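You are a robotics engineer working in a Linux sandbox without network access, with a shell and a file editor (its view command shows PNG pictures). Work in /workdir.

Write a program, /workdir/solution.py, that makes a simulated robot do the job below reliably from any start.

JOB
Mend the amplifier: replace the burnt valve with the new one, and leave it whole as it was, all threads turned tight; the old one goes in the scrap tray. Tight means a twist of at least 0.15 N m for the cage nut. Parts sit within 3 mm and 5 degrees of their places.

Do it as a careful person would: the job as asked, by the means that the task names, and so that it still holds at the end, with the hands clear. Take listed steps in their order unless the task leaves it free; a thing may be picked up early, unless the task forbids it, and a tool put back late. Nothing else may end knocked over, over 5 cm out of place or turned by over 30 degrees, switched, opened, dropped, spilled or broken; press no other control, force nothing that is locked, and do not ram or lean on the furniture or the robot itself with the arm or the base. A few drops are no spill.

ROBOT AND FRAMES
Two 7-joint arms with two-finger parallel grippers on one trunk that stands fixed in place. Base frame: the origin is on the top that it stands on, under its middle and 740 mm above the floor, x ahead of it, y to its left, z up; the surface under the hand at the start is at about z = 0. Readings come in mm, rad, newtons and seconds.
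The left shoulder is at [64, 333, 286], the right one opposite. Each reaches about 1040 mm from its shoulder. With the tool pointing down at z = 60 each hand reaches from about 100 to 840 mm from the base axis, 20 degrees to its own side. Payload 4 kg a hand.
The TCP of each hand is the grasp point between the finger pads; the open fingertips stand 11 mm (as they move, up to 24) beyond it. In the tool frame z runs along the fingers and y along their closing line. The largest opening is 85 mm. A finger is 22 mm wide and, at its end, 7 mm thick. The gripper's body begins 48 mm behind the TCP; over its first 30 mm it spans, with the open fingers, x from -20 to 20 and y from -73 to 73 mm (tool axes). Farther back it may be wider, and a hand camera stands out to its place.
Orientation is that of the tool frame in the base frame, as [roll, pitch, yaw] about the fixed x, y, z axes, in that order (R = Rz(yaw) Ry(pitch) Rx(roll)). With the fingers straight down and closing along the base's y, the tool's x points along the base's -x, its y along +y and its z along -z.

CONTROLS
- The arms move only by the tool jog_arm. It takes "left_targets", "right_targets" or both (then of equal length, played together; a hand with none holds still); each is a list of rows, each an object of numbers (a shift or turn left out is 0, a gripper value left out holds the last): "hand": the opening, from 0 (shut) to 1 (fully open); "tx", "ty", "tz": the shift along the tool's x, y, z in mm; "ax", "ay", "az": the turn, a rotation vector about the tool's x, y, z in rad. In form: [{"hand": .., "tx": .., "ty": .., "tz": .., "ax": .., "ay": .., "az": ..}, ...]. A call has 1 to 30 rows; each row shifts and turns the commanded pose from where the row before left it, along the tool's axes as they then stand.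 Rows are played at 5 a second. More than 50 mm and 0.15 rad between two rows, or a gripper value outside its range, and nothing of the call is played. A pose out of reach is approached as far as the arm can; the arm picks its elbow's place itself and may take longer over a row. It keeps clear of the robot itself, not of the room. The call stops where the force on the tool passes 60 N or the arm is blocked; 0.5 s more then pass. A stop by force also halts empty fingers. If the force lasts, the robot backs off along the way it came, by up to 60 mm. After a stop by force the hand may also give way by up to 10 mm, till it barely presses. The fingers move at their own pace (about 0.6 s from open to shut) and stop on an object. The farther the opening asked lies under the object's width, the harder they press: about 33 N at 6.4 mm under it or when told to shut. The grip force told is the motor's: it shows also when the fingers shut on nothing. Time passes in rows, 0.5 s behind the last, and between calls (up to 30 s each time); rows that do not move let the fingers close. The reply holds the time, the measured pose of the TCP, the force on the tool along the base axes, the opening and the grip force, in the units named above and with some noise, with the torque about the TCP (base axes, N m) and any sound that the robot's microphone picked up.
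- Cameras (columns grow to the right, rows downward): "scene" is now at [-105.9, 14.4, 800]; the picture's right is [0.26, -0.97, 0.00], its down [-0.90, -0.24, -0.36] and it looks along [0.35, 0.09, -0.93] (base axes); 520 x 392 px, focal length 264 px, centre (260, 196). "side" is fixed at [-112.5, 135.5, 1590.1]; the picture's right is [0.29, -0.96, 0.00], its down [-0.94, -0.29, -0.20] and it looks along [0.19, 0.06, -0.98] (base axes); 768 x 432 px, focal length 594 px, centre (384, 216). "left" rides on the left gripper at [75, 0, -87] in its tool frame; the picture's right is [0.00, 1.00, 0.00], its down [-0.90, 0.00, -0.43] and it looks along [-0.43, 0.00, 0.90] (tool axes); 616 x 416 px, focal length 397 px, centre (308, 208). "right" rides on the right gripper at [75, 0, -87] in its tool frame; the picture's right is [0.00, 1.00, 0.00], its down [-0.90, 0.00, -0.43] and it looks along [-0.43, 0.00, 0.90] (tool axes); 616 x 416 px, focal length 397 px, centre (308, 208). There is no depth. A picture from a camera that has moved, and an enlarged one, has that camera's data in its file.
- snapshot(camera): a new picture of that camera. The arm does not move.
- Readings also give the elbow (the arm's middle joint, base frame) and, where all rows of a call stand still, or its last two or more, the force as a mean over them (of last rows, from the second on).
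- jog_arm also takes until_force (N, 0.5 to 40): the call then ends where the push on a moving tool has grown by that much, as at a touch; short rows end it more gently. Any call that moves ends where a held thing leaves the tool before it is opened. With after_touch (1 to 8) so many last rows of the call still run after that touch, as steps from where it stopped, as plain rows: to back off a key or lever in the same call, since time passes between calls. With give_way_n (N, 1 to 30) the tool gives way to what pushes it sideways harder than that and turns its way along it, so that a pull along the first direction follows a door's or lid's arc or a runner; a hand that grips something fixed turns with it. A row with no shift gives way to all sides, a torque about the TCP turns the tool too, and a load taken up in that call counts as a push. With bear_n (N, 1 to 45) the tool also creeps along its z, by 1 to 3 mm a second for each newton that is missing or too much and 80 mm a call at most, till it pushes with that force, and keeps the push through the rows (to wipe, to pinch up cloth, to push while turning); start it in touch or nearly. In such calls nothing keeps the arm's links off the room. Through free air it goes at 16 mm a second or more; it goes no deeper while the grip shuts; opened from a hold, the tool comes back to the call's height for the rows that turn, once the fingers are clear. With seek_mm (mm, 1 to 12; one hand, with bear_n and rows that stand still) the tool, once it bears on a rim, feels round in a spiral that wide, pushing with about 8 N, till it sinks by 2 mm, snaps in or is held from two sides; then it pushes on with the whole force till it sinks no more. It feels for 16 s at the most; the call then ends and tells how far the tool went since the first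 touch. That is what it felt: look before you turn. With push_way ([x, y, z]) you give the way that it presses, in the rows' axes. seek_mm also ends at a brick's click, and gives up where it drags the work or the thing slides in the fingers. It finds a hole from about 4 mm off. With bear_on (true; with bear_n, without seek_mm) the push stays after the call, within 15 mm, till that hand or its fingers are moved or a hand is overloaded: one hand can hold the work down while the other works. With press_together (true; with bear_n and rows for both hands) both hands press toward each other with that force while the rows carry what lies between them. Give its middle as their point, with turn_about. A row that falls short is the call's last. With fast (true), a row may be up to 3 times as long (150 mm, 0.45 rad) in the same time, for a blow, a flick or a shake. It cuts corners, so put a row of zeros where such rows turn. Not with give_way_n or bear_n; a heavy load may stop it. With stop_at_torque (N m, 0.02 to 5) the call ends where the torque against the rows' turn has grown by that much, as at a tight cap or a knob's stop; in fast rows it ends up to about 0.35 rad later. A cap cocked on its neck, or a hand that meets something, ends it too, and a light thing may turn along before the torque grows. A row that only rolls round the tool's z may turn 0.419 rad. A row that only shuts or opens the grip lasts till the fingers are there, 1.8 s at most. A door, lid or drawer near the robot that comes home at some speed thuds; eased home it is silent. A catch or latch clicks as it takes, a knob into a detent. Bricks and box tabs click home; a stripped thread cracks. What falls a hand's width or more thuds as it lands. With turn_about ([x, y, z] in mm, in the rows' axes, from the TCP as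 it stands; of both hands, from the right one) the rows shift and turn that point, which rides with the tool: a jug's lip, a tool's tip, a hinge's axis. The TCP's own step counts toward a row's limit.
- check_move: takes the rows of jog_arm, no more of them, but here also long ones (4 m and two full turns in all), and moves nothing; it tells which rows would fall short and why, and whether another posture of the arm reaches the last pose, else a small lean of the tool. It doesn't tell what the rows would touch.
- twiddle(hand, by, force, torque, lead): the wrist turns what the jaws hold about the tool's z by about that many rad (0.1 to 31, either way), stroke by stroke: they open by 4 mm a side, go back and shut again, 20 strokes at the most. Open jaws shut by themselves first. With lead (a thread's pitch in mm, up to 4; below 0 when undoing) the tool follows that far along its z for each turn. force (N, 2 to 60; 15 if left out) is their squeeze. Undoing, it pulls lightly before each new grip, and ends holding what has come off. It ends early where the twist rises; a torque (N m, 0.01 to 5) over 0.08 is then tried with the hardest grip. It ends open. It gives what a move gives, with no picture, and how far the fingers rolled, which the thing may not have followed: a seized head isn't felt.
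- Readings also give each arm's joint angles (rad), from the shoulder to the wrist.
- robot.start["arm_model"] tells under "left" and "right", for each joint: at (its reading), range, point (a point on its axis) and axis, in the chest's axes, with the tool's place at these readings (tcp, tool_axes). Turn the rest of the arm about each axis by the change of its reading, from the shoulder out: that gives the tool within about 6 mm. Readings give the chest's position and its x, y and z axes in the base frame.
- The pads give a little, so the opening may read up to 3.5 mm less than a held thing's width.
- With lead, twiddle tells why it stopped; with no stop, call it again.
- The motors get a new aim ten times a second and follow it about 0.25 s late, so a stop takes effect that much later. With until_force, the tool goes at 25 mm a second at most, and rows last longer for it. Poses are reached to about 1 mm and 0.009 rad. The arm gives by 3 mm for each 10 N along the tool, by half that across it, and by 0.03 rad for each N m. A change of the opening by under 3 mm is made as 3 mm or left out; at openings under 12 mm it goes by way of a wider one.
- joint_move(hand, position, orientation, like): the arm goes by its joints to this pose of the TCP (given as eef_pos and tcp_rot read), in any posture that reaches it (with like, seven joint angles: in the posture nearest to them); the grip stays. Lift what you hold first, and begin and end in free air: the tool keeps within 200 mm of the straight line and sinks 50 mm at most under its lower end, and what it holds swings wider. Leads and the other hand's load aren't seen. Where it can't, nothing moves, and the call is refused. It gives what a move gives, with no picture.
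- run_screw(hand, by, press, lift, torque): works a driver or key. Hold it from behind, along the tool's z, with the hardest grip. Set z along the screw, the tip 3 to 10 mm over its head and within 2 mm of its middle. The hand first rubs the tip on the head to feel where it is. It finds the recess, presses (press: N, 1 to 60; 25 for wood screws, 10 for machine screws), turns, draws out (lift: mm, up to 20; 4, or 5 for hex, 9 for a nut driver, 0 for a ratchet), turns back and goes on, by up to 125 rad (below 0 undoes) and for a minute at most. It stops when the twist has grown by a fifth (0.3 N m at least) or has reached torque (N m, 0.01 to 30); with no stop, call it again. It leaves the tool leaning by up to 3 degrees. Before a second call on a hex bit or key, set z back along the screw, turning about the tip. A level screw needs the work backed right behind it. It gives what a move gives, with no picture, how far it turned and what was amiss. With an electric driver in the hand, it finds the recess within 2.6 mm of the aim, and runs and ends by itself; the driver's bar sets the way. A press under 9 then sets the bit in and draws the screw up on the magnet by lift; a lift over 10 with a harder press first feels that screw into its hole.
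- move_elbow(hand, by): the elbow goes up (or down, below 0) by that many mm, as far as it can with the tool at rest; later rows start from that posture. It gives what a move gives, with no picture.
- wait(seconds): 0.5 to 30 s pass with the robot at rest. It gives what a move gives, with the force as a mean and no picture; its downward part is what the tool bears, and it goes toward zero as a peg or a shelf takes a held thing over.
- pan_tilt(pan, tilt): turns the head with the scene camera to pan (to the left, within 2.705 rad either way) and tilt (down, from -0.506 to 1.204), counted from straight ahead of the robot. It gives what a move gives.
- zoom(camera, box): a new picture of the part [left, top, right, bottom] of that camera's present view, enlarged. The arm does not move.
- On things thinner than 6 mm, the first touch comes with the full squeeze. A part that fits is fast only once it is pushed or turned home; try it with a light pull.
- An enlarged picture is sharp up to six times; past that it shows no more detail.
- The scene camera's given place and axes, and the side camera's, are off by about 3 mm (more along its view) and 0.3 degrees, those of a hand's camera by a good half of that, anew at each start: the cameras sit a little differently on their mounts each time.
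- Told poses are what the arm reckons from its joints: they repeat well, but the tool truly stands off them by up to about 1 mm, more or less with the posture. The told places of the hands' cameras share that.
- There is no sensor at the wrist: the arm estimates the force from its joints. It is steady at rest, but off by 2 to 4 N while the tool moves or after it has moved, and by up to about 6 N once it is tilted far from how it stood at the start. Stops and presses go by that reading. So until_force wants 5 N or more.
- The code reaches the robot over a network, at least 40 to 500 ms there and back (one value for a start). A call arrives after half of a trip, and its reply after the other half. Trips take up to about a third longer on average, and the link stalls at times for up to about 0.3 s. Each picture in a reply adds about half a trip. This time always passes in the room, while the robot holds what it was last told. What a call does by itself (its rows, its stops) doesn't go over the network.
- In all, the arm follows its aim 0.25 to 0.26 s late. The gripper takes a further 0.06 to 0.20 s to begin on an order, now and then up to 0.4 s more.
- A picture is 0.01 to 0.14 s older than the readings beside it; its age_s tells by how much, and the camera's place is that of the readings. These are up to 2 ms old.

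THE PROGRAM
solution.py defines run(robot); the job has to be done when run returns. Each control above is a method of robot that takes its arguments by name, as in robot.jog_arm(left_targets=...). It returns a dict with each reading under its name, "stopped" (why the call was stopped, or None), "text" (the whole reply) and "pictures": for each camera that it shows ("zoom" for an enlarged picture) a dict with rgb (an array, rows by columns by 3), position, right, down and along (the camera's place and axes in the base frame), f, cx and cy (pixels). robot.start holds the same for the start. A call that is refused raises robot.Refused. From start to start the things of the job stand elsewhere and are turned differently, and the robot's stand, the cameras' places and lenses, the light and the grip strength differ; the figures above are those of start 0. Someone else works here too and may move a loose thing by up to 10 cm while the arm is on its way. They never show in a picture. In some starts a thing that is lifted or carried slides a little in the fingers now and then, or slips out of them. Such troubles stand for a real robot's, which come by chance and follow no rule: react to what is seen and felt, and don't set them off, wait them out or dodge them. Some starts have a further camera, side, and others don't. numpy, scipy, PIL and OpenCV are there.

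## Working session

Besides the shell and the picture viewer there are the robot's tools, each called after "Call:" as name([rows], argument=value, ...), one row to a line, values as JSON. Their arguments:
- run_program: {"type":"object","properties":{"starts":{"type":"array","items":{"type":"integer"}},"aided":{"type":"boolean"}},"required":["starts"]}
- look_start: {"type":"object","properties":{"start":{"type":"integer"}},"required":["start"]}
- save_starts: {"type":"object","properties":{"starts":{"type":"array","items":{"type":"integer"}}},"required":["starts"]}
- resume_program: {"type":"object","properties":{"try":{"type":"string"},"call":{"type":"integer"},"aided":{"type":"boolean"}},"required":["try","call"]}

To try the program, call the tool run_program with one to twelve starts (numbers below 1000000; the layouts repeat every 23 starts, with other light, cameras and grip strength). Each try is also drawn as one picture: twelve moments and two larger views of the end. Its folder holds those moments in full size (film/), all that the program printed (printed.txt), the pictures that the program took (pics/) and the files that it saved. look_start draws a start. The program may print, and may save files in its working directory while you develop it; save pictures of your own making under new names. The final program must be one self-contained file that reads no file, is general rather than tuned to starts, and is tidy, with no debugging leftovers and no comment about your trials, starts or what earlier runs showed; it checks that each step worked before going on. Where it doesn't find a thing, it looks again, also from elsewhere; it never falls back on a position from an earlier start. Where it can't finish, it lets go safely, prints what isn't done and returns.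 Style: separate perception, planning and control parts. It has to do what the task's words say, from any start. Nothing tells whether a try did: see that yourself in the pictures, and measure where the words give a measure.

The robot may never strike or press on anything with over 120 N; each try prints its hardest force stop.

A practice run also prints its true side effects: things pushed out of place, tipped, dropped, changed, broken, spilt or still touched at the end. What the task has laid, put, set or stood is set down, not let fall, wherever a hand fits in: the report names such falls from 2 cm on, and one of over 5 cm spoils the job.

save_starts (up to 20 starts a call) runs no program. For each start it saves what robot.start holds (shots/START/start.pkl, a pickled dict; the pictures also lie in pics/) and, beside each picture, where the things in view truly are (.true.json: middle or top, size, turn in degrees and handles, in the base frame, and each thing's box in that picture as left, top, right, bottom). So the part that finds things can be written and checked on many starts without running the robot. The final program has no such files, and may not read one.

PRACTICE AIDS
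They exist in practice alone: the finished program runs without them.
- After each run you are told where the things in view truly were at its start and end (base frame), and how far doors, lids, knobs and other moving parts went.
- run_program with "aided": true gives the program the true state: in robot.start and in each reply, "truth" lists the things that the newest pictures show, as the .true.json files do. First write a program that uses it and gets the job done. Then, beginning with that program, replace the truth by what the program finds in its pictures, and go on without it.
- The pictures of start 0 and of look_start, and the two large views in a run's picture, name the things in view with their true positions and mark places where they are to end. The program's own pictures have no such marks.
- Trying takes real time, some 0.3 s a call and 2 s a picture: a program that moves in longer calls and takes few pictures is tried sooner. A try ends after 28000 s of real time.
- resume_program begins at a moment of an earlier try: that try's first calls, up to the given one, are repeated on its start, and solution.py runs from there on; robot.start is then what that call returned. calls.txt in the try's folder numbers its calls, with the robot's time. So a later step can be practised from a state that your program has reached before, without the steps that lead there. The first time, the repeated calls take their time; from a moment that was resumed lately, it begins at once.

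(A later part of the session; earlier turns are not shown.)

```bash
cd /workdir/dev && cat src/c_planning.py && cat src/d_arm.py
```

```text
# ======================================================================================================
# Planning
# ======================================================================================================

RIGHT_SHOULDER = np.array([64.0, -333.0, 286.0])
LEFT_SHOULDER = np.array([64.0, 333.0, 286.0])
WRIST = 310.0               # from the TCP back to the wrist joint
CAMERA = np.array([75.0, 0.0, -87.0])   # in the tool's frame
FULL_OPENING = 85.0
FINGERTIP = 24.0            # how far the nearly shut fingers reach beyond the TCP
CRUISE = 250.0              # at this height the fingertips pass over everything
SHELF_X, SHELF_Z = 340.0, 315.0     # farther out than this, the TCP stays that low: a shelf hangs there
FARTHEST = 525.0            # farther out than this, the open hand nears the wall
STROKE = 3.2                # rad that the hand turns a nut with one grip
LEAST_TILT, GREATEST_TILT = -45, 65     # beyond these, the hand would touch the table
ROOMY = 12.0                # with less clearance than this, the hand feels its way
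ASKEW_WIDTH = 21.0          # about how wide a nut or cap is that is held at any odd angle

Box = namedtuple("Box", "pose size")

# A way to pick a thing up. Set down with the hand at `tilt_after`, the thing has the lean `lean_after`.
Grasp = namedtuple("Grasp", "yaw tilt width opening gap tilt_after lean_after merit")


def attitude(yaw, tilt=0.0, roll=0.0):
    """Tool axes: fingers down, the camera toward `yaw`, the fingers then tipped that way by `tilt`."""
    cos, sin = heading(tilt)
    return about_z(yaw) @ [[cos, 0, sin], [0, -1, 0], [sin, 0, -cos]] @ about_z(roll)


def within_reach(tcp, angles):
    wrist = tcp - WRIST * attitude(*angles)[:, 2]
    return 249 < np.linalg.norm(wrist - RIGHT_SHOULDER) < 700


def greatest_yaw(place):
    """How far the camera may swing round a place before it nears the left shoulder."""
    return bearing(LEFT_SHOULDER[:2] - place[:2]) - 42 if apart(LEFT_SHOULDER, place) < 210 else 175.0


def stroke_range(place):
    return greatest_yaw(place) - np.degrees(STROKE), greatest_yaw(place)


def home_pose(amplifier, kind, offset):
    return shifted(amplifier, offset, z=kind.home)


def working_yaw(kind, home, tilt=0.0):
    """The hand's yaw at a part's place in the amplifier. A tilted hand turns its camera off the studs."""
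    if tilt:
        return home[3] - 35
    return min(home[3], greatest_yaw(home)) if kind in (NUT, CAP) else home[3]


def surroundings(free):
    """The trunk, the right arm's foot, and the wall behind the far edge of the table."""
    wall = MAP_POINTS[free.sum(1) > 30, 0, 0].max() + 5
    return [Box(np.zeros(4), (110, 110, 800)), Box(np.array([*RIGHT_SHOULDER[:2], 0, 0]), (85, 85, 340)),
            Box(np.array([wall + 100, 0, 0, 0]), (200, 2000, 800))]


def amplifier_boxes(amplifier, closed):
    """The deck, the transformers, the studs, and the cage or what stands under it."""
    inside = [(226, 68, 176), (69, 9, 200)] if closed else [(152, 34, 165)]
    return ([Box(shifted(amplifier, y=-43), (260, 184, 55)), Box(shifted(amplifier, y=-97), (228, 66, 122))]
            + [Box(shifted(amplifier, offset), (6, 6, 191)) for offset in (-STUD, STUD)]
            + [Box(amplifier, size) for size in inside])


def boxes_of(thing):
    length, width, height = thing.kind.size
    if thing.kind is TRAY:
        return ([Box(shifted(thing.pose, x=side * (length / 2 - 2)), (4, width, height)) for side in (-1, 1)]
                + [Box(shifted(thing.pose, y=side * (width / 2 - 2)), (length, 4, height)) for side in (-1, 1)])
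    return [Box(thing.pose, thing.kind.size)]


def top_of(box):
    return box.pose[2] + box.size[2]


def distance_to(box, points):
    """From points to a box that stands on the table."""
    local = (points - [*box.pose[:2], 0]) @ about_z(box.pose[3])
    limits = [box.size[0] / 2, box.size[1] / 2, top_of(box)]
    return np.linalg.norm(np.maximum(np.abs(local) - limits, 0), axis=-1)


def level_gap(box, places, kind):
    """The level gap between a box and a part at these places, its length lying along y."""
    length, width, _ = kind.size
    spine = [np.insert(places + [0, y], 2, 0, axis=-1) for y in np.linspace(-0.5, 0.5, 7) * (length - width)]
    return distance_to(box, np.array(spine)).min(0) - width / 2


def broad(boxes):
    return [box for box in boxes if min(box.size[:2]) > 40]


def level_under(place, boxes):
    """The height of the table or of the highest box at a place."""
    return max([0] + [top_of(box) for box in boxes if distance_to(box, place[:3] * [1, 1, 0]) == 0])


def clear_sight(point, eye, boxes):
    return all(distance_to(box, np.linspace(point, eye, 16)).min() > 0 for box in boxes)


def resting_places(view, pixel, boxes):
    """Where a small thing seen at a pixel may lie: on the table, or on top of a broad box."""
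    places = []
    for z in {0} | {top_of(box) for box in broad(boxes) if top_of(box) < view.eye[2] - 80}:
        place = view.meets(pixel, z + 10)
        if level_under(place, boxes) == z and clear_sight(place + [0, 0, 10], view.eye, broad(boxes)):
            places.append(np.array([*place[:2], z, 0]))
    return places


def clearance(tcp, angles, opening, boxes):
    """The least gap between the hand, taken as a set of balls, and the boxes."""
    half = opening / 2
    finger = [(x, half + y, z, radius) for x in (-6, 6) for y, z, radius in ((3, 19, 5), (6, 7, 7), (6, -10, 8))]
    linkage = [(0, half + 12, -30, 14), (0, half / 2 + 36, -50, 14), (0, 59, -72, 14), (0, 20, -60, 20),
               (0, 22, -88, 21), (18, 18, -116, 14), (-18, 18, -116, 14), (62, 34, -156, 19)]
    body = [(-42, 0, -97, 17), (-42, 0, -112, 17), (81, 0, -100, 21), (58, 0, -115, 12), (62, 0, -156, 19)]
    wrist = [(0, 0, -z, 38 if z < 250 else 50) for z in np.arange(135, WRIST + 1, 25)]
    balls = np.vstack([np.multiply(finger + linkage, [1, side, 1, 1]) for side in (-1, 1)] + [body, wrist])
    centres = tcp + balls[:, :3] @ attitude(*angles).T
    return min((distance_to(box, centres) - balls[:, 3]).min() for box in boxes)


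def by_ends(thing, yaw):
    """Whether the hand at this yaw would pinch a long part's handle by its ends."""
    return not thing.kind.round and abs(heading(yaw - thing.pose[3])[0]) < 0.5


def grasp_point(thing, yaw, tilt):
    """The TCP's place. On a low thing, the fingertips' lower corner stays just off the ground."""
    kind, along = thing.kind, attitude(yaw, tilt)[:, 2]
    if not kind.round:
        deeper = 6 if kind is CAGE and by_ends(thing, yaw) else 0
        return thing.pose[:3] + thing.middle - (kind.grip - kind.middle - deeper) * along
    if not thing.lean and (not tilt or kind is VALVE):
        return thing.pose[:3] + [0, 0, kind.grip]
    sine = heading(tilt)[1]
    return thing.pose[:3] + [*6 * sine * heading(yaw), 1.5 + 11 * abs(sine)] - FINGERTIP * along


def grasp_opening(thing, tcp, angles, width, boxes):
    """The usual opening if there is room for it, else a narrow one; and the hand's clearance with it."""
    narrow = width + 10 + width // 35 * 2.5
    for opening in (narrow if thing.lean and thing.kind.round else max(thing.kind.opening, narrow), narrow):
        gap = clearance(tcp, angles, opening, boxes)
        if gap > ROOMY:
            break
    return opening, gap


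def in_sight(thing, tcp, angles, boxes):
    target = thing.pose[:3] + (thing.middle if thing.tumbled else [0, 0, 20])
    return clear_sight(target, tcp + attitude(*angles) @ CAMERA, boxes)


def grasp_choices(thing):
    """Yaws and tilts of the hand, each with the thing's lean away from that yaw (None if held askew)."""
    kind, yaw = thing.kind, thing.pose[3]
    tilts = (0, 12, 30, 45, 60, -12, -30, LEAST_TILT)
    if thing.toppled:       # pinched lightly by the handle's ends, it swings upright as it is lifted
        return [(yaw + turn, tilt, tilt) for turn in (-90, 90) for tilt in (0, -12, 12)]
    if not kind.round:
        pitch, roll = thing.lean or (0, 0)
        across = [(yaw, -pitch, -pitch), (yaw + 180, pitch, pitch)]
        ends = [(yaw + 90, roll, roll), (yaw - 90, -roll, -roll)]
        return across * (abs(roll) <= max(abs(pitch), 10)) + ends * (abs(pitch) <= max(abs(roll), 10))
    if kind is VALVE and thing.lean:
        return [(yaw, 0, -90), (yaw + 180, 0, 90), (yaw + 180, GREATEST_TILT, 90)]
    if kind is VALVE:
        return [(yaw, tilt, 0) for yaw in range(0, 166, 15) for tilt in (0, -6, -12, -18, -24)]
    if thing.lean == 90:
        return [(yaw + turn, tilt, {0: -90, 180: 90}.get(turn)) for turn in range(0, 360, 30) for tilt in tilts]
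    return [(yaw, tilt, thing.lean * (1 if tilt > 0 else -1)) for yaw in range(0, 360, 15) for tilt in tilts]


def turning(kind, tilt, lean):
    """The hand's tilt at which a thing gripped in this way is most nearly upright, and its lean then."""
    greatest = 0 if kind is VALVE else GREATEST_TILT
    options = [(0, 90)] if lean is None else [(tilt - lean + after, abs(after)) for after in (0, 90, -90, 180, -180)]
    return next(option for option in options if LEAST_TILT <= option[0] <= greatest)


def grasps(thing, boxes, failed=()):
    """The ways to pick a loose thing up, the best first: clear of its neighbours, and setting it upright."""
    kind, found = thing.kind, []
    middle_yaw = bearing(thing.pose[:2] - RIGHT_SHOULDER[:2]) + 90
    for yaw, tilt, lean in grasp_choices(thing):
        yaw = nearest_angle(yaw, middle_yaw, 360)
        width = ASKEW_WIDTH if lean is None else kind.handle if by_ends(thing, yaw) else kind.width
        tcp = grasp_point(thing, yaw, tilt)
        opening, gap = grasp_opening(thing, tcp, (yaw, tilt), width, boxes)
        if gap < -3 or abs(yaw - middle_yaw) > 165 or not within_reach(tcp, (yaw, tilt)):
            continue
        tilt_after, lean_after = turning(kind, tilt, lean)
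        merit = (min(gap, ROOMY) + 5 * min(gap - 4, 0) - 0.03 * abs(yaw - 90) - 0.1 * abs(tilt_after)
                 - 5 * (abs(tilt) > 5) - 6 * by_ends(thing, yaw) - lean_after / 5
                 - 3 * (lean is None) * abs(heading(2 * (yaw - thing.pose[3]))[1])
                 - 15 * sum(abs(yaw - other.yaw) < 25 and abs(tilt - other.tilt) < 15 for other in failed))
        found.append(Grasp(yaw, tilt, width, opening, gap, tilt_after, lean_after, merit))
    return sorted(found, key=lambda grasp: -grasp.merit)


def placings(thing, grasp, boxes):
    """Yaws at which the hand can set a thing down at its spot for a better grasp, each with the thing then."""
    turn = nearest_angle(thing.pose[3] - grasp.yaw, 0, 360)
    if thing.lean != 90 and thing.kind.round:
        turn = 180 * (grasp.tilt_after < grasp.tilt)
    rated = []
    for yaw in range(0, 181, 15) if thing.kind.round else (0, 180) if by_ends(thing, grasp.yaw) else (90,):
        after = replace(thing, pose=np.array([*thing.spot[:3], yaw + turn]), lean=grasp.lean_after)
        tcp, angles = grasp_point(after, yaw, grasp.tilt_after), (yaw, grasp.tilt_after)
        gap, sequels = clearance(tcp, angles, grasp.width + 12, boxes), grasps(after, boxes)
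        if gap > 0 and sequels and sequels[0].lean_after < max(after.lean, 90) and within_reach(tcp, angles):
            merit = min(gap, 20) + sequels[0].merit - 0.03 * abs(yaw - 90) - 0.01 * abs(yaw - grasp.yaw)
            rated.append((merit, yaw, after))
    return [entry[1:] for entry in sorted(rated, key=lambda entry: -entry[0])]


def parking_poses(kind, free, boxes):
    """Places on the bare table, handy for the right arm, with room for the part and the hand, the best first."""
    wish = {CAGE: (485, -30), CLAMP: (400, -330)}.get(kind, (430, -220))
    length, width, height = kind.size
    room = MAP_PITCH * ndimage.distance_transform_edt(np.pad(free, 1))[1:-1, 1:-1]
    room = ndimage.minimum_filter1d(room, 1 + int((length - width) / MAP_PITCH), axis=1) - width / 2
    lack = np.maximum(55 - room, 0)
    for box in boxes:
        gap = level_gap(box, MAP_POINTS, kind)
        lack += np.maximum((90 if max(height, box.size[2]) > 60 else 42) - gap, 0)
        room = np.minimum(room, gap)
    reach = np.linalg.norm(MAP_POINTS - RIGHT_SHOULDER[:2], axis=-1)
    usable = (room > 18) & (reach > 270) & (reach < 600) & (MAP_POINTS[..., 0] <= FARTHEST)
    cost = np.where(usable, np.linalg.norm(MAP_POINTS - wish, axis=-1) + 8 * lack, np.inf)
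    poses = []
    while len(poses) < 10 and cost.min() < np.inf:
        poses.append(np.array([*MAP_POINTS[np.unravel_index(cost.argmin(), cost.shape)], 0, 90]))
        cost[np.linalg.norm(MAP_POINTS - poses[-1][:2], axis=-1) < 70] = np.inf
    return poses


def route(start, goal, height):
    """Positions from start to goal by way of a height, which is given up under the shelf."""
    def raised(point):
        return [*point[:2], height if point[0] <= SHELF_X else min(height, SHELF_Z)]

    points = [raised(start), raised(goal), list(goal)]
    outer = max(start, goal, key=lambda point: point[0])
    if height > SHELF_Z and outer[0] > SHELF_X:
        points.insert(1, [SHELF_X, outer[1], height])
    return points


def low_route(start, goal, kind, hang, boxes):
    """Positions from start to goal on which a part, its foot `hang` under the TCP, just clears the boxes."""
    places = np.linspace(start[:2], goal[:2], 2 + int(apart(start, goal) / 30))
    foot = np.full(len(places), 40.0)
    for box in (box for box in boxes if top_of(box) < CRUISE):
        under_part = level_gap(box, places, kind) < (30 if kind.round else 45)
        under_hand = distance_to(box, np.insert(places, 2, 0, axis=1)) < 130
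        foot = np.max([foot, under_part * (top_of(box) + 14), under_hand * (top_of(box) - hang - 25)], axis=0)
    spacings = np.linalg.norm(places[:, None] - places, axis=-1)
    heights = hang + (foot - 1.5 * np.maximum(spacings - 31, 0)).max(1)
    return np.column_stack([places, np.where(places[:, 0] > SHELF_X, np.minimum(heights, SHELF_Z), heights)])


def viewpoints(thing, boxes):
    """Poses close over a thing in which the open hand is clear and its camera sees the thing, the best first.

    A lying part is looked at along its axis, which shows its ends.
    """
    along = nearest_angle(thing.pose[3], 90)
    yaws = [along, along + 180] * (thing.lean == 90) + [90, 20, 160, 250] if thing.kind.round else [along]
    rated = []
    for rank, yaw in enumerate(yaws + [along - 90, along + 90] * (not thing.kind.round)):
        highest = SHELF_Z - thing.pose[2] - thing.kind.grip
        for rise in np.arange(min(170, highest - 1) if thing.tumbled else 90, highest, 40):
            tcp = np.minimum(thing.pose[:3] + [0, 0, thing.kind.grip + rise], [FARTHEST, np.inf, np.inf])
            if (within_reach(tcp, [yaw]) and clearance(tcp, [yaw], FULL_OPENING, boxes) > ROOMY
                    and in_sight(thing, tcp, [yaw], boxes)):
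                rated.append((rise + 25 * rank, np.append(tcp, yaw)))
                break
    return [pose for _, pose in sorted(rated, key=lambda entry: entry[0])]


def search_stations(place):
    """Poses of the hand from which to look for a thing, the nearest to its last known place first."""
    x, y = np.clip(place[:2], [150, -400], [500, 230])
    x = max(x, 280) if y < -200 else x
    stations = [(280, -380), (470, -330), (190, -150), (470, -110), (190, 50), (450, 110), (200, 250)]
    return ([[x, y + 25, 290, 90], [min(x + 25, 480), y, 290, 20]]
            + [[*station, 300, 90] for station in sorted(stations, key=lambda station: apart(station, place))]
            + [[x, y, 290, min(170, greatest_yaw(np.array([x, y])))]])


def tray_path(spot, yaw):
    """Waypoints that bring a held valve over a spot in the tray, and nearly lay it down there."""
    stages = ((70, 240, 25, 0), (45, 200, 55, 15), (18, 95, 55, 15), (18, 42, 55, 15))
    return np.array([[*(spot - back * heading(yaw)), z, yaw, tilt, roll] for back, z, tilt, roll in stages])


def tray_paths(tray, boxes):
    """The ways in which the hand can lay the valve in the tray, the best first."""
    rated = []
    for yaw in range(100, 226, 5):
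        for along in (0, -12, 12, -24, 24):
            path = tray_path(shifted(tray, along)[:2], yaw)
            tcp, angles = path[-1, :3] + [0, 0, 8], path[-1, 3:]
            gap = clearance(tcp, angles, VALVE.opening, boxes)
            if within_reach(tcp, angles) and gap > -5 and abs(along) + 45 * abs(heading(yaw - tray[3])[0]) < 56:
                rated.append((min(gap, 25) - 0.1 * abs(yaw - 160) - 0.15 * abs(along), path))
    return [path for _, path in sorted(rated, key=lambda entry: -entry[0])]


def probing_offsets(pitch):
    """Where to try for a hole: twice at its reckoned place, then on two rings round that."""
    rings = [pitch * heading(np.arange(0, 360, 60)), 2 * pitch * heading(np.arange(0, 360, 30))]
    return np.vstack([np.zeros((2, 2))] + rings)


# ======================================================================================================
# Control: the arm
# ======================================================================================================

GIVE = 0.3      # mm per N along the tool
RESTS = {"left": ([220, 560, 430], 220, [0.7, -0.43, 1.06, 1.56, 0.38, 1.79, 2.84]),    # place, yaw and posture
         "right": ([300, -150, 330], 90, [0.66, 0.0, 0.0, 1.8, 0.0, 1.4, 0.9])}


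class Arm:
    """One arm. A waypoint is (x, y, z), then optionally yaw, tilt and roll as in `attitude`.

    The robot's rows are steps from the commanded pose, so that pose is tracked here as the aim.
    """

    def __init__(self, robot, side):
        self.robot, self.side, self.reply = robot, side, robot.start
        self.sounds = []
        self.held_width = None
        self.angles = np.array([50.0, 0.0, 0.0])
        self.reset_aim()

    def reading(self, name):
        return np.array(self.reply[f"{self.side}_{name}"], float)

    @property
    def position(self):
        return self.reading("eef_pos")

    @property
    def axes(self):
        return Rotation.from_euler("xyz", self.reading("tcp_rot")).as_matrix()

    @property
    def yaw(self):
        return nearest_angle(bearing(self.axes[:, 0]), self.angles[0], 360)

    @property
    def push(self):
        """The upward force on the tool."""
        return self.reading("ft_force")[2]

    @property
    def width(self):
        return float(self.reading("gripper_width"))

    def reset_aim(self):
        self.aim, self.aim_axes = self.position, self.axes
        if not self.angles[2]:
            self.angles[0] = self.yaw

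    def call(self, control, **arguments):
        self.reply = getattr(self.robot, control)(**arguments)
        self.sounds += [line for line in self.reply["text"].splitlines() if line.startswith("heard")]
        return self.reply["stopped"]

    def heard(self, sound):
        return any(sound in line for line in self.sounds)

    def jog(self, rows, **options):
        """Play rows. Returns whether the touch or twist asked for in the options ended them."""
        stopped = self.call("jog_arm", **{f"{self.side}_targets": rows}, **options)
        fell_short = "out of reach" in self.reply["text"]
        as_asked = bool(stopped) and "asked" in stopped
        if as_asked and "until_force" in options:
            self.aim[2] = self.position[2]
        elif stopped or fell_short:
            self.reset_aim()
        if stopped and not as_asked:
            self.call("wait", seconds=0.6)
        if self.held_width and self.width < self.held_width / 2:
            self.held_width = None
            raise Dropped
        if fell_short or (stopped and not as_asked):
            raise Unfinished(f"the {self.side} arm did not get through: {stopped or 'out of reach'}")
        return as_asked

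    def rows(self, waypoints, step, turn_step=8):
        """The rows along straight lines through the waypoints, and the aim and angles where they end."""
        rows, aim, aim_axes, angles = [], self.aim, self.aim_axes, self.angles
        for waypoint in waypoints:
            start, run = aim, waypoint[:3] - aim
            swing = np.append(waypoint[3:], angles[len(waypoint) - 3:]) - angles
            leftover = Rotation.from_matrix(attitude(*angles).T @ aim_axes).as_rotvec()
            turning = np.abs(swing).sum() + np.degrees(np.linalg.norm(leftover))
            count = int(max(1, np.ceil(np.linalg.norm(run) / step), np.ceil(turning / turn_step)))
            for share in np.arange(1, count + 1) / count:
                axes = attitude(*(angles + share * swing)) @ Rotation.from_rotvec((1 - share) * leftover).as_matrix()
                shift = np.round(aim_axes.T @ (start + share * run - aim), 1)
                turn = np.round(Rotation.from_matrix(aim_axes.T @ axes).as_rotvec(), 3)
                rows.append(dict(zip(("tx", "ty", "tz", "ax", "ay", "az"), [*shift.tolist(), *turn.tolist()])))
                aim, aim_axes = aim + aim_axes @ shift, aim_axes @ Rotation.from_rotvec(turn).as_matrix()
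            angles = angles + swing
        return rows, (aim, aim_axes, angles)

    def can_follow(self, waypoints):
        rows, _ = self.rows(waypoints, 150, 25)
        reply = self.robot.check_move(**{f"{self.side}_targets": rows[:30]})
        return not reply.get(f"{self.side} hand would fall short")

    def move(self, *waypoints, step=45.0, opening=None):
        """Go through the waypoints and come to rest."""
        rows, end = self.rows(waypoints, step)
        if opening is not None:
            rows[0]["hand"] = min(opening / FULL_OPENING, 1)
        rows += [{"tz": 0.0}] * 2
        self.aim, self.aim_axes, self.angles = end
        for first in range(0, len(rows), 30):
            self.jog(rows[first:first + 30])

    def rise(self, by, step=45.0):
        self.move(self.aim + [0, 0, by], step=step)

    def feel(self, z, force=6.0, step=3.0):
        """Go up or down until the TCP is at height z or meets something. Returns whether it met something."""
        rows, end = self.rows([self.aim + [0, 0, z - self.position[2]]], step)
        self.aim, self.aim_axes, self.angles = end
        return any(self.jog(rows[first:first + 30], until_force=force) for first in range(0, len(rows), 30))

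    def way_to(self, goal, angles, height=CRUISE):
        """Waypoints from free air to a goal, by way of a height at which nothing is in the way."""
        self.aim = self.position
        if apart(self.aim, goal) < 15 and abs(angles[0] - self.angles[0]) < 20:
            height = max(self.aim[2], goal[2])
        up, *across = route(self.aim, goal, max(height, goal[2]))
        angles = np.append(angles, np.zeros(3 - len(angles)))
        return [up] + [[*point, *angles] for point in across]

    def travel(self, goal, angles, height=CRUISE, opening=None):
        self.move(*self.way_to(goal, angles, height), opening=opening)

    def settle(self, goal, yaw=None):
        """Go to a place close by, correcting by the readings."""
        for _ in range(3):
            miss, turn = goal - self.position, 0.0 if yaw is None else yaw - self.yaw
            if np.hypot(*miss[:2]) < 0.55 and abs(miss[2]) < 1 and abs(turn) < 0.2:
                return
            miss *= 1 if np.linalg.norm(miss) > 2 else 0.7
            self.move([*(self.aim + miss), self.angles[0] + turn], step=20)

    def grip(self, opening):
        if opening:
            self.held_width = None
        self.jog([{"hand": min(opening / FULL_OPENING, 1)}])

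    def loosen(self):
        """Hold on with the least squeeze."""
        self.jog([{"hand": (self.width - 2.5) / FULL_OPENING}])

    def stroke(self, way, opening, sink=0.0, **options):
        """Roll the hand by one stroke, clockwise from above if `way` is 1, with the fingers at an opening."""
        sinks = np.diff(np.round(np.linspace(0, sink, 9), 1))
        rows = [{"az": way * STROKE / 8, "tz": float(part)} for part in sinks]
        self.aim = self.aim + sink * self.aim_axes[:, 2]
        self.aim_axes = self.aim_axes @ about_z(np.degrees(way * STROKE))
        self.angles[0] -= np.degrees(way * STROKE) / 2
        twisted = self.jog([{"hand": opening / FULL_OPENING}] + rows, **options)
        self.angles[0] -= 0 if twisted else np.degrees(way * STROKE) / 2
        return twisted

    def tighten(self, torque):
        """Turn what is between the fingers a little further. Returns whether the torque was reached."""
        stopped = self.call("twiddle", hand=self.side, by=16, lead=1, torque=torque)
        base, _, upper_arm, *_, wrist = np.degrees(self.reading("joint angles"))
        self.angles[0] = base - upper_arm + wrist       # rough, but it tells which way round the hand has gone
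        self.reset_aim()
        return bool(stopped) and "torque asked" in stopped

    def unload(self):
        for _ in range(4):
            if self.push > 4:
                self.rise(0.9 * GIVE * self.push, step=2)

    def swing_to_rest(self):
        place, yaw, posture = RESTS[self.side]
        self.call("joint_move", hand=self.side, position=place, like=posture,
                  orientation=Rotation.from_matrix(attitude(yaw)).as_euler("xyz").tolist())
        self.reset_aim()

    def unwind(self):
        """If the upper arm has rolled far over, go to the rest and take up the plain posture there."""
        if abs(self.reading("joint angles")[2]) > 0.9:
            place, yaw, _ = RESTS[self.side]
            self.travel(place, [yaw], height=290)
            self.call("move_elbow", hand=self.side, by=300)
            self.swing_to_rest()
```

```bash
cd /workdir/dev && sed -n 1,400p src/e_job.py
```

```text
# ======================================================================================================
# Control: the job
# ======================================================================================================

LOOKOUTS = (([300, -60, 430], -0.1), ([270, -300, 400], 0.15), ([290, 30, 430], -0.35))   # hand and head
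NUT_TORQUE = 0.25
PRESS_LIMIT = 48.0


class Job:
    def __init__(self, robot):
        self.robot = robot
        self.arm = Arm(robot, "right")
        self.mount = np.zeros(6)
        self.amplifier = self.free = None
        self.cage, self.clamp = Thing(CAGE, offset=0), Thing(CLAMP, offset=0)
        self.parts = [Thing(NUT, offset=-STUD), Thing(NUT, offset=STUD), self.cage,
                      Thing(CAP, offset=-PIN), Thing(CAP, offset=PIN), self.clamp]
        self.tray, self.burnt_valve, self.new_valve = Thing(TRAY), Thing(VALVE), Thing(VALVE)
        self.loose = []         # things that are neither in the amplifier nor in the hand
        self.held = None
        self.lever = None       # from the TCP to the held thing's middle, in the tool's frame
        self.twist = 0.0        # the held thing's yaw less the hand's
        self.slant = 0.0        # the hand's tilt at which the held thing is level

    def steps(self):
        return ([("find the amplifier, the new valve and the tray", self.prepare)]
                + [(f"take off a {part.kind.name}", self.take_off, part) for part in self.parts]
                + [("put the burnt valve in the scrap tray", self.scrap_burnt_valve),
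                   ("plug in the new valve", self.put_in, self.new_valve)]
                + [(f"put back a {part.kind.name}", self.put_in, part) for part in self.parts[::-1]])

    def home(self, thing):
        return home_pose(self.amplifier, thing.kind, thing.offset)

    def boxes(self, but=None):
        closed = self.cage not in self.loose and self.cage is not self.held
        things = [box for thing in self.loose if thing is not but for box in boxes_of(thing)]
        return surroundings(self.free) + amplifier_boxes(self.amplifier, closed) + things

    def free_spots(self, thing):
        """Places on the table for a thing, other than those chosen so far."""
        taken = [Box(part.spot, part.kind.size) for part in {thing, *self.parts} if part.spot is not None]
        return parking_poses(thing.kind, self.free, self.boxes(but=thing) + taken)

    def choose_spot(self, thing):
        spots = self.free_spots(thing)
        if not spots:
            raise Unfinished(f"there is no room on the table for the {thing.kind.name}")
        thing.spot = spots[0]

    # ---- Looking ----

    def look(self):
        return View(self.robot.snapshot(camera="right")["pictures"]["right"], self.mount)

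    def zoom(self, view, place):
        pixel, half = view.project(place[:3]), 80 / view.mm_per_pixel(place)
        corner = np.clip(pixel - half, 0, np.maximum(view.size - 2 * half, 0))
        box = np.minimum([corner, corner + 2 * half], view.size).astype(int).ravel().tolist()
        return View(self.robot.zoom(camera="right", box=box)["pictures"]["zoom"], self.mount)

    def look_from_head(self, lookout):
        place, pan = lookout
        self.arm.travel(place, [120], height=place[2])
        self.robot.pan_tilt(pan=pan, tilt=1.2)
        return View(self.robot.snapshot(camera="scene")["pictures"]["scene"])

    def look_over_amplifier(self):
        self.arm.travel(shifted(self.amplifier, 35, z=290)[:3], self.amplifier[3:], opening=FULL_OPENING)
        return self.look()

    def prepare(self):
        left = Arm(self.robot, "left")
        for arm in (left, self.arm):
            arm.move([min(arm.aim[0], 300), *arm.aim[1:]])
        left.swing_to_rest()
        if not any(self.survey(self.look_from_head(lookout)) and self.measure_amplifier() for lookout in LOOKOUTS):
            raise Unfinished("the amplifier, the valve stand or the tray was not found")
        self.find(self.new_valve, radius=45)
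        for part in sorted(self.parts, key=lambda part: -part.kind.size[0]):
            part.pose = self.home(part)
            self.choose_spot(part)

    def survey(self, view):
        amplifier = find_by_colour(view, AMPLIFIER, is_dark, 130, 180)
        tray = find_by_colour(view, TRAY, is_orange, 20, 90)
        stand = find_by_colour(view, STAND, is_wood, 22, 90)
        if amplifier is None or tray is None or stand is None:
            return False
        self.amplifier, self.free = amplifier, free_table(view)
        self.tray.pose, self.new_valve.pose = tray, stand + [0, 0, IN_STAND, 0]
        self.loose = [self.tray, Thing(STAND, stand), self.new_valve]
        return True

    def measure_amplifier(self):
        """Look at both nuts from several sides. That fixes the amplifier's pose and the camera's mount."""
        fit = locate(self.look_over_amplifier(), closed_cage_shape, self.amplifier, 25, 5)
        if fit.support < 0.3:
            return False
        sightings, places = [], [home_pose(fit.pose, NUT, offset) for offset in (STUD, -STUD)]
        for index, place in enumerate(places):
            low, high = stroke_range(place)
            for z, yaw in ((265, working_yaw(NUT, place)), (245, high), (218, low)):
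                self.arm.travel([*place[:2], z], [yaw], opening=FULL_OPENING if z > 230 else 55)
                view = self.look()
                nut = locate(view, nut_shape, place, 8)
                if nut.support < 0.45:
                    return False
                bore = refine(view, bore_shape, nut.pose, [3, 3, 0, 0]).pose
                sightings.append((view.picture, index, view.project(bore[:3] + [0, 0, 15])))
        self.mount, (first, second) = calibrate(sightings, [place[:2] for place in places])
        self.amplifier = np.array([*(first + second) / 2, 0, bearing(first - second)])
        return abs(apart(first, second) - 2 * STUD) < 1.5

    def amplifier_moved(self, view):
        """Check the amplifier's pose in a picture, and correct it if it is clearly another."""
        fit = locate(view, chassis_shape, self.amplifier, 8, 2)
        if fit.support < 0.38:
            fit = locate(view, chassis_shape, self.amplifier, 120, 25)
        moved = fit.support > 0.5 and (apart(fit.pose, self.amplifier) > 2.5
                                       or abs(fit.pose[3] - self.amplifier[3]) > 1.2)
        if moved:
            self.amplifier = fit.pose
        return moved

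    def hover(self, thing, foot):
        """Go over a part's home, as high as when its foot is held at `foot`. Returns the picture from there."""
        kind = thing.kind
        for _ in range(4):
            home = self.home(thing)
            if self.held:
                self.carry([*home[:2], foot], working_yaw(kind, home, self.slant))
            else:
                self.arm.travel([*home[:2], foot + kind.grip], [working_yaw(kind, home)], opening=kind.opening)
            view = self.look()
            if not self.amplifier_moved(view):
                return view
        raise Unfinished("the amplifier does not stay in place")

    def height_in_place(self, thing, view):
        """How far above its home a part is seen to be; None if it is not seen there."""
        kind = thing.kind
        fit = locate_height(view, kind.shape, self.home(thing), 3, kind.rim - kind.home + 1)
        return fit.pose[2] - kind.home if fit.support >= (1 if kind is NUT else 0.7) * kind.support else None

    def seen_in_place(self, thing, radius):
        """Correct a thing's pose by a new picture. Returns whether it is seen within a radius of it."""
        swing = 15 if thing.lean == 90 else 0 if thing.kind.round else 2 + radius / 3
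        fit = locate(self.look(), thing.shape, thing.pose, radius, swing)
        seen = fit.support >= 0.85 * thing.kind.support
        if seen:
            thing.pose = fit.pose
        return seen

    def go_to_look(self, poses):
        """Take the open hand to each of the poses that it can reach, in turn."""
        for *place, yaw in poses:
            if self.arm.can_follow(self.arm.way_to(place, [yaw])):
                self.arm.travel(place, [yaw], opening=FULL_OPENING)
                yield True

    def is_credible(self, thing, fit):
        """Whether a fit is a good one, and not that of another part."""
        others = [Box(part.pose if part in self.loose else self.home(part), (20, 20, 15)) for part in self.parts
                  if part is not thing and part.kind.round]
        if thing.kind is VALVE:
            others = [Box(self.amplifier, (2 * SOCKET + 30, 30, DECK)), Box(self.tray.pose, TRAY.size)
                      if thing is self.new_valve else Box(self.new_valve.pose, VALVE.size)]
        place = fit.pose[:3] * [1, 1, 0]
        return fit.support >= thing.kind.support and all(distance_to(other, place) > 0 for other in others)

    def identify(self, thing):
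        """Look at a thing from close by, from several sides if need be, and take its pose and lean."""
        boxes = self.boxes(but=thing)
        for _ in self.go_to_look(viewpoints(thing, boxes)[:3]):
            view, guesses = self.look(), []
            if thing.kind in (NUT, CAP):
                guesses = resting_places(view, view.project(thing.pose[:3] + [0, 0, 10]), boxes)
            fit, lean = max((recognise(view, thing.kind, guess, 20) for guess in guesses or [thing.pose]),
                            key=lambda option: option[0].merit)
            if self.is_credible(thing, fit):
                thing.pose, thing.lean = fit.pose, lean
                return True
        return False

    def sightings(self, thing):
        """The fits and leans with which a new picture seems to show a thing, the surest first."""
        kind, view, boxes = thing.kind, self.look(), self.boxes(but=thing)
        if kind.round:
            radius = kind.size[2] / 2 + 4
            places = [place for pixel in small_things(view, kind.size[0])
                      for place in resting_places(view, pixel, boxes) if self.is_credible(thing, Fit(place, 1, 0))]
            options = [recognise(self.zoom(view, place), kind, place, radius)
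                       for place in likeliest(view, kind, places, radius)]
        else:
            options = [recognise(view, kind, np.append(view.meets(view.centre, 0), 90), 150)]
        return sorted((option for option in options if self.is_credible(thing, option[0])),
                      key=lambda option: -option[0].support)[:2]

    def find(self, thing, radius=12):
        """Look for a loose thing where it was last, and then all over the table."""
        if thing.lean == 0 and any(self.go_to_look(viewpoints(thing, self.boxes(but=thing)))):
            if self.seen_in_place(thing, radius):
                return
        elif thing.kind.round and self.identify(thing) and (thing.lean != 90 or self.identify(thing)):
            return
        for _ in self.go_to_look(search_stations(thing.pose)):
            for fit, thing.lean in self.sightings(thing):
                thing.pose = fit.pose
                if self.identify(thing):
                    return
            self.arm.unwind()
        raise Unfinished(f"the {thing.kind.name} was not found")

    # ---- Holding ----

    def held_pose(self):
        foot = self.arm.position + self.arm.axes @ self.lever - self.held.middle
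        return np.append(foot, self.arm.yaw + self.twist)

    def note_hold(self, pose):
        self.lever = self.arm.axes.T @ (pose[:3] + self.held.middle - self.arm.position)
        self.twist = nearest_angle(pose[3] - self.arm.yaw, 0, 360 if self.held.lean else 180)

    def watch_hold(self, view):
        """See how far the held part has slid in the fingers."""
        fit = locate_held(view, self.held, self.held_pose(), self.arm.yaw)
        if fit.support >= 0.8 * self.held.kind.support:
            self.note_hold(fit.pose)

    def check_hold(self, valve):
        """A valve that has slid far down in the fingers as it was lifted is put back, to be taken anew."""
        foot = self.held_pose()[2]
        self.watch_hold(self.look())
        if self.held_pose()[2] < foot - 10 or self.arm.width < self.arm.held_width - 1:
            self.arm.feel(self.tcp_height(valve.pose[2] - 5))
            self.arm.grip(VALVE.opening)
            self.arm.rise(40, step=15)
            raise Dropped

    def tcp_height(self, foot):
        """The TCP's height at which the held part's foot is at this one."""
        return foot + self.arm.position[2] - self.held_pose()[2]

    def way_to_carry(self, foot, yaw):
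        """Waypoints that bring the held part's foot to a place. It is kept low, so that it can't fall far."""
        arm, kind = self.arm, self.held.kind
        hang = self.held.middle - attitude(yaw, self.slant) @ self.lever
        askew = abs(heading(arm.yaw + self.twist)[0]) > 0.5 or abs(yaw - arm.yaw) > 60
        if self.slant or arm.angles[1] or (askew and not kind.round):
            return arm.way_to(foot[:3] + hang, [yaw, self.slant], max(CRUISE, 212 + hang[2]))
        points = low_route(arm.position, foot[:3] + hang, kind, hang[2], self.boxes())
        return [*np.column_stack([points, np.linspace(arm.angles[0], yaw, len(points))]), foot[:3] + hang]

    def carry(self, foot, yaw):
        self.arm.move(*self.way_to_carry(foot, yaw), step=40)

    def bring(self, pose):
        """Move the held part to a pose close by."""
        now = self.held_pose()
        turn = None if self.held.kind.round else self.arm.yaw + nearest_angle(pose[3] - now[3], 0)
        self.arm.settle(self.arm.position + pose[:3] - now[:3], turn)

    def take_hold(self, thing, width):
        """Shut the fingers. Returns whether the thing, of this width, is between them."""
        opening = self.arm.width
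        self.arm.grip(0)
        if abs(self.arm.width - width) > (10 if width == ASKEW_WIDTH else 5 if thing.tumbled else 2.5):
            self.arm.grip(opening)
            return False
        self.held, self.arm.held_width, self.slant = thing, self.arm.width, self.arm.angles[1]
        self.note_hold(thing.pose)
        return True

    def let_go(self, opening):
        self.arm.unload()
        self.held = None
        self.arm.grip(opening)

    def descend_on(self, thing, yaw=None):
        """Lower the open hand round a thing. Returns whether it got there freely."""
        goal = grasp_point(thing, *self.arm.angles[:2])
        self.arm.settle(goal + [0, 0, 30], yaw)
        if self.arm.feel(goal[2], force=8, step=5) and self.arm.feel(goal[2], force=8):
            return False
        self.arm.settle(goal, yaw)
        return True

    def reach_for(self, thing, failed):
        """Bring the open hand over a loose thing, for the best grasp that the arm can do. Returns that grasp."""
        for grasp in grasps(thing, self.boxes(but=thing), failed)[:60]:
            tcp = grasp_point(thing, grasp.yaw, grasp.tilt)
            wary = grasp.gap <= ROOMY or thing.tumbled
            hover = [*tcp[:2], max(tcp[2] + 35, CRUISE * wary)]
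            way = self.arm.way_to(hover, [grasp.yaw, grasp.tilt])
            if self.arm.can_follow(way + [tcp]):
                self.arm.move(*way, opening=grasp.opening)
                if wary:
                    self.arm.settle(hover)
                    self.arm.feel(tcp[2] + 35, force=10, step=10)
                return grasp
        raise Unreachable(f"the {thing.kind.name} lies where the hand cannot get at it")

    def under_hand(self, thing, radius):
        """Whether a thing is seen in its place, or cannot be made out there from so close."""
        if thing.lean and thing.kind not in (NUT, CAP):
            return True
        hidden = not in_sight(thing, self.arm.position, self.arm.angles, self.boxes(but=thing))
        return self.seen_in_place(thing, radius) or hidden

    def grasp_loose(self, thing, grasp):
        """Take a thing that lies under the open hand, and lift it. Returns whether that worked."""
        arrived = self.arm.position[2] < grasp_point(thing, grasp.yaw, grasp.tilt)[2] + 39
        if arrived and self.under_hand(thing, 12):
            any_yaw = thing.kind.round and thing.lean != 90 or grasp.width == ASKEW_WIDTH
            yaw = None if any_yaw else nearest_angle(thing.pose[3], grasp.yaw, 90)
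            if self.descend_on(thing, yaw) and self.under_hand(thing, 3) and self.take_hold(thing, grasp.width):
                if self.under_hand(thing, 3) or thing.lean or not thing.kind.round:
                    self.note_hold(thing.pose)
                    self.loose.remove(thing)
                    if thing.toppled:
                        self.arm.loosen()
                    self.arm.rise(30 - min(thing.pose[2], 0), step=10)
                    return True
                self.let_go(grasp.opening)
        self.arm.rise(60, step=20)
        return False

    def pick_up(self, thing):
        """Get a loose thing upright into the hand. One that has fallen over is turned, set down and taken anew."""
        failed = []
        for _ in range(10):
            self.arm.unwind()
            last = thing.pose
            self.find(thing)
            if apart(last, thing.pose) > 10:
                failed.clear()
            grasp = self.reach_for(thing, failed)
            if not self.grasp_loose(thing, grasp):
                failed.append(grasp)
                thing.lean = thing.lean or None
                continue
            found = replace(thing)
            thing.lean, self.slant = grasp.lean_after, grasp.tilt_after
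            makeshift = found.tumbled or by_ends(found, grasp.yaw) or (self.slant and thing.kind is not VALVE)
            if not thing.lean and not makeshift:
                return
            self.set_right(thing, found, grasp)
            failed.clear()
        raise Unfinished(f"the {thing.kind.name} could not be picked up")

    def set_right(self, thing, found, grasp):
        """Set the held thing down so that the next grasp is a better one."""
        for thing.spot in [thing.spot] * (thing.spot is not None) + self.free_spots(thing):
            for yaw, after in placings(replace(found, spot=thing.spot), grasp, self.boxes()):
                if self.arm.can_follow(self.way_to_carry(thing.spot, yaw)):
                    self.twist = after.pose[3] - yaw
                    self.set_down(thing, yaw)
                    thing.lean = None if thing.kind.round else 0
                    return
        raise Unfinished(f"the {thing.kind.name} could not be set upright")

    def set_down(self, thing, yaw=90):
        """Set the held thing on the table, at its spot or at another one if something is there."""
        for _ in range(4):
            self.carry(thing.spot[:3] + [0, 0, 30], yaw)
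            self.watch_hold(self.look())
            touched = self.arm.feel(self.tcp_height(-8))
            if touched and self.held_pose()[2] > 4:
                touched = self.arm.feel(self.tcp_height(-8))
                self.watch_hold(self.look())
            if touched and self.held_pose()[2] < 8:
                thing.pose = self.held_pose() * [1, 1, 0, 1]
                self.let_go(max(self.arm.width + 12, 0 if thing.lean else thing.kind.opening))
                self.loose.append(thing)
                self.arm.rise(40, step=15)
                return True
            self.arm.rise(30, step=10)
            self.choose_spot(thing)
        raise Unfinished(f"the {thing.kind.name} could not be set down")

    def note_drop(self, thing):
        """After a slip, see whether the part has landed on its seat; otherwise it is loose somewhere below."""
        last, self.held = self.held_pose() if self.held else self.home(thing), None
        level = level_under(last, broad(self.boxes(but=thing))) if thing.kind in (NUT, CAP) else 0
        thing.pose, thing.lean = np.array([*last[:2], level, last[3]]), None
        self.loose += [thing] * (thing not in self.loose)
        if apart(last, self.home(thing)) < 70:
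            height = self.height_in_place(thing, self.hover(thing, max(thing.kind.rim + 45, last[2])))
            if height is not None:
                thing.pose, thing.lean = self.home(thing) + [0, 0, height, 0], 0
                self.loose.remove(thing)

    def fetch(self, thing):
        """Get a thing into the hand, from the table or from its place in the amplifier."""
        if thing in self.loose:
            self.pick_up(thing)
        else:
            self.arm.unwind()
```

```bash
cd /workdir/dev && sed -n 401,700p src/e_job.py
```

```text
            (self.unscrew if thing.kind is NUT else self.pull_out)(thing)
        if thing.kind is VALVE and abs(self.slant - self.arm.angles[1]) < 1:
            self.check_hold(thing)

    def deliver(self, thing, put_down):
        """Do `put_down` with the thing in the hand, fetching it first, and again if it slips out."""
        for _ in range(5):
            try:
                if not self.held:
                    self.fetch(thing)
                if put_down(thing):
                    return
                if thing.kind is not VALVE:
                    self.set_down(thing)
            except Dropped:
                self.note_drop(thing)
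        raise Unfinished(f"the {thing.kind.name} could not be put in its place")

    # ---- Taking apart ----

    def grasp_in_place(self, thing, yaw=None):
        kind, foot = thing.kind, thing.pose[2]
        for _ in range(3):
            self.hover(thing, foot + 40)
            thing.pose = self.home(thing) + [0, 0, foot - kind.home, 0]
            if yaw is not None:
                self.arm.move([*self.arm.aim, yaw])
            if self.descend_on(thing, None if kind.round else thing.pose[3]) and self.take_hold(thing, kind.width):
                return
            self.arm.rise(40, step=15)
        raise Unfinished(f"the {kind.name} could not be gripped")

    def pull_out(self, thing):
        """Draw a part straight up off its seat, slowly while that holds it back."""
        self.grasp_in_place(thing)
        start = self.arm.position[2]
        while self.arm.position[2] < start + 8 or self.arm.push < -8:
            if self.arm.push < -PRESS_LIMIT or self.arm.aim[2] > start + 40:
                self.arm.rise(GIVE * self.arm.push, step=2)
                self.let_go(thing.kind.opening)
                raise Unfinished(f"the {thing.kind.name} does not come off")
            self.arm.rise(2.5)
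        self.arm.rise(25, step=10)

    def unscrew(self, nut):
        """Turn a nut up, half a turn a stroke, until a light pull takes it off."""
        self.grasp_in_place(nut, stroke_range(self.home(nut))[0])
        self.held = self.arm.held_width = None
        for batch, strokes in enumerate((round(13 - 2 * (nut.pose[2] - NUT.home)), 2, 2, 4, 6)):
            for count in range(strokes):
                self.arm.stroke(-1, 21 if count else 15, sink=0 if batch else -0.5)
                if count < strokes - 1:
                    self.arm.stroke(1, 34)
            height = self.arm.position[2]
            nut.pose[2] = height - NUT.grip
            if self.take_hold(nut, NUT.width) and not self.arm.feel(height + 14, force=7, step=2):
                return
            self.arm.settle([*nut.pose[:2], height])
            self.let_go(34)
            if strokes > 0:
                self.arm.stroke(1, 34)
        raise Unfinished("the cage nut does not come off")

    def take_off(self, part):
        """Take a part off and park it. If it falls into a tight corner, it waits there until more is clear."""
        try:
            self.deliver(part, self.set_down)
        except Unreachable:
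            if part.pose[2] > 1:
                raise
            return
        if not self.seen_in_place(part, 6):
            part.lean = None
            self.find(part)

    def scrap_burnt_valve(self):
        valve = self.burnt_valve
        self.arm.unwind()
        valve.offset = find_burnt_side(self.look_over_amplifier(), self.amplifier)
        for offset in (-SOCKET, SOCKET):
            if valve.offset is None:
                valve.offset = find_burnt_side(self.hover(Thing(VALVE, offset=offset), 187), self.amplifier)
        if valve.offset is None:
            raise Unfinished("neither valve looks burnt")
        valve.pose, self.new_valve.offset = self.home(valve), valve.offset
        try:
            self.deliver(valve, self.lay_in_tray)
        except Unreachable:
            if distance_to(Box(self.tray.pose, TRAY.size), valve.pose[:3]) > 0:
                raise

    def tray_seen(self, radius, swing):
        fit = locate(self.look(), TRAY.shape, self.tray.pose, radius, swing)
        if fit.support >= TRAY.support:
            self.tray.pose = fit.pose
        return fit.support >= TRAY.support

    def go_over_tray(self):
        """Go to where the camera sees the tray, and return a path into it that the arm can follow."""
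        for lookout in LOOKOUTS:
            paths = tray_paths(self.tray.pose, self.boxes(but=self.tray)) or [tray_path(self.tray.pose[:2], 160)]
            first = paths[0][0]
            self.arm.travel([*first[:2], 290], [min(first[3], 140)])
            self.arm.move(first)
            if self.tray_seen(20, 8) or self.tray_seen(120, 45):
                for path in tray_paths(self.tray.pose, self.boxes(but=self.tray))[:20]:
                    if self.arm.can_follow(path):
                        return path
                raise Unfinished("the scrap tray is out of reach")
            self.arm.move([*first[:2], 290, 140, 0, 0])
            found = find_by_colour(self.look_from_head(lookout), TRAY, is_orange, 20, 90)
            self.tray.pose = self.tray.pose if found is None else found
        raise Unfinished("the scrap tray was not found")

    def lay_in_tray(self, _valve):
        for _ in range(4):
            above, tipped, near, down = self.go_over_tray()
            planned, lowest = self.tray.pose, down[2] - 20
            self.arm.move(above, tipped, near)
            landed = self.arm.feel(lowest)
            if landed and self.arm.position[2] > 62:
                landed = self.arm.feel(lowest)
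            if landed and self.arm.position[2] < 68 and self.tray_seen(10, 4) and apart(planned, self.tray.pose) < 15:
                self.let_go(VALVE.opening)
                self.arm.move(self.arm.aim - 30 * self.arm.aim_axes[:, 2] + [0, 0, 40], step=20)
            else:
                self.arm.rise(40, step=20)
            self.arm.move(tipped, above)
            inside = not self.held and is_dark(tray_floor(self.look(), self.tray.pose)).mean() > 0.06
            self.arm.move([*above[:2], 290, 140, 0, 0])
            if inside:
                return True
            if not self.held:
                raise Unfinished("the burnt valve is not seen in the scrap tray")
        raise Unfinished("the burnt valve could not be laid in the scrap tray")

    # ---- Putting together ----

    def enter(self, part):
        """Lower the held part onto its studs, pins or socket, feeling for them. Returns whether it is on."""
        kind = part.kind
        clear = {CAGE: 200, VALVE: 145}.get(kind, kind.rim + 25)
        view = self.hover(part, clear)
        self.watch_hold(view)
        home = self.home(part)
        if kind is VALVE:
            socket = locate(view, socket_shape, home, 3)
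            home = socket.pose if socket.support > 0.6 else home
        self.bring(np.array([*home[:2], clear, home[3]]))
        self.arm.feel(self.tcp_height(kind.rim + 8), force=8, step=5)
        self.arm.sounds.clear()
        for shift in probing_offsets(1.3 if kind is VALVE else 1.7):
            self.bring(np.array([*(home[:2] + shift), max(kind.rim, self.held_pose()[2]) + 5, home[3]]))
            touched = self.arm.feel(self.tcp_height(kind.home - 8), force=14 if kind is VALVE else 6, step=2)
            self.watch_hold(self.look())
            if touched and self.held_pose()[2] < kind.entered:
                return True
            self.arm.rise(max(kind.rim - self.held_pose()[2], 0) + 1, step=5)
        self.arm.rise(15, step=5)
        return False

    def press(self):
        """Push down until something snaps in or the force is as high as it should get."""
        spot = self.arm.position[:2]
        for _ in range(40):
            if self.arm.heard("snap") or self.arm.push > PRESS_LIMIT:
                break
            self.arm.move(self.arm.aim + [*0.6 * (spot - self.arm.position[:2]), -1.5])
        return self.arm.heard("snap")

    def insert(self, part):
        """Put the held part in its place and make it fast. Returns False, still holding it, if it won't go on."""
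        kind = part.kind
        if not self.enter(part):
            return False
        snapped = kind in (VALVE, CAP) and self.press()
        self.let_go(min(kind.opening, 42))
        self.arm.rise(35, step=15)
        if kind in (VALVE, CAP) and not snapped:
            self.push_home(part)
        if kind is NUT:
            self.screw_down(part)
        elif kind is not CAP:
            self.check_home(part)
        return True

    def touch_top(self, part):
        """Lay the shut fingertips on a part. Returns how far above its home it is."""
        home = self.home(part)
        seated = home[2] + part.kind.size[2] + FINGERTIP
        self.arm.move([*home[:2], seated + 20, self.arm.angles[0], 0, 0])
        self.arm.grip(0)
        self.arm.settle([*home[:2], seated + 15])
        self.arm.feel(seated - 5, step=2)
        return self.arm.position[2] - seated

    def push_home(self, part):
        """Press on the top of a part that has not snapped in."""
        done = abs(self.touch_top(part)) < 1.5 or self.press()
        self.arm.rise(35, step=5)
        if not done:
            raise Unfinished(f"the {part.kind.name} does not snap in")

    def check_home(self, part):
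        """See that a part sits in its place; where the picture leaves a doubt, feel it."""
        height = self.height_in_place(part, self.look())
        if height is None or abs(height) > 1.5:
            height = self.touch_top(part)
            self.arm.rise(35, step=15)
        if abs(height) > 2.8:
            raise Unfinished(f"the {part.kind.name} does not sit in its place")

    def screw_down(self, nut):
        """Turn a nut that sits on its stud down, until it is both low and tight. In doubt it is tightened anew."""
        tight, allowance = False, 1.2
        for _ in range(8):
            self.arm.unwind()
            height = self.height_in_place(nut, self.hover(nut, NUT.home + 35))
            if height is None:
                raise Dropped
            if tight and height < allowance:
                return
            nut.pose = self.home(nut) + [0, 0, max(height - 0.5, 0), 0]
            low, high = stroke_range(nut.pose)
            self.arm.move([*self.arm.aim, low if tight else high])
            if not self.descend_on(nut):
                continue
            if tight:
                self.arm.stroke(-1, 15)
                self.arm.grip(34)
                allowance = 2.0
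            for _ in range(int((height - 0.8) / 0.5)):
                if self.arm.stroke(1, 21, 0.5, stop_at_torque=0.45):
                    break
                self.arm.stroke(-1, 34)
            tight = self.arm.tighten(NUT_TORQUE)
            self.arm.grip(NUT.opening)
            self.arm.rise(35, step=15)
        raise Unfinished("the cage nut does not get tight")

    def put_in(self, part):
        self.deliver(part, self.insert)

    def withdraw(self):
        """Set down what is still held, and take the hand away."""
        if self.held:
            self.choose_spot(self.held)
            self.set_down(self.held)
        place, yaw, _ = RESTS["right"]
        self.arm.travel(place, [yaw], height=290, opening=FULL_OPENING)


def run(robot):
    job = Job(robot)
    steps = job.steps()
    try:
        while steps:
            _, action, *arguments = steps[0]
            action(*arguments)
            steps.pop(0)
    except (Unfinished, Dropped, robot.Refused) as reason:
        print(f"Stopped: {reason}. Not done: {'; '.join(step[0] for step in steps)}.")
    try:
        job.withdraw()
    except (Unfinished, Dropped, robot.Refused) as reason:
        print(f"The hand could not be withdrawn: {reason}.")
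    if not steps:
        print("The amplifier is mended.")
```

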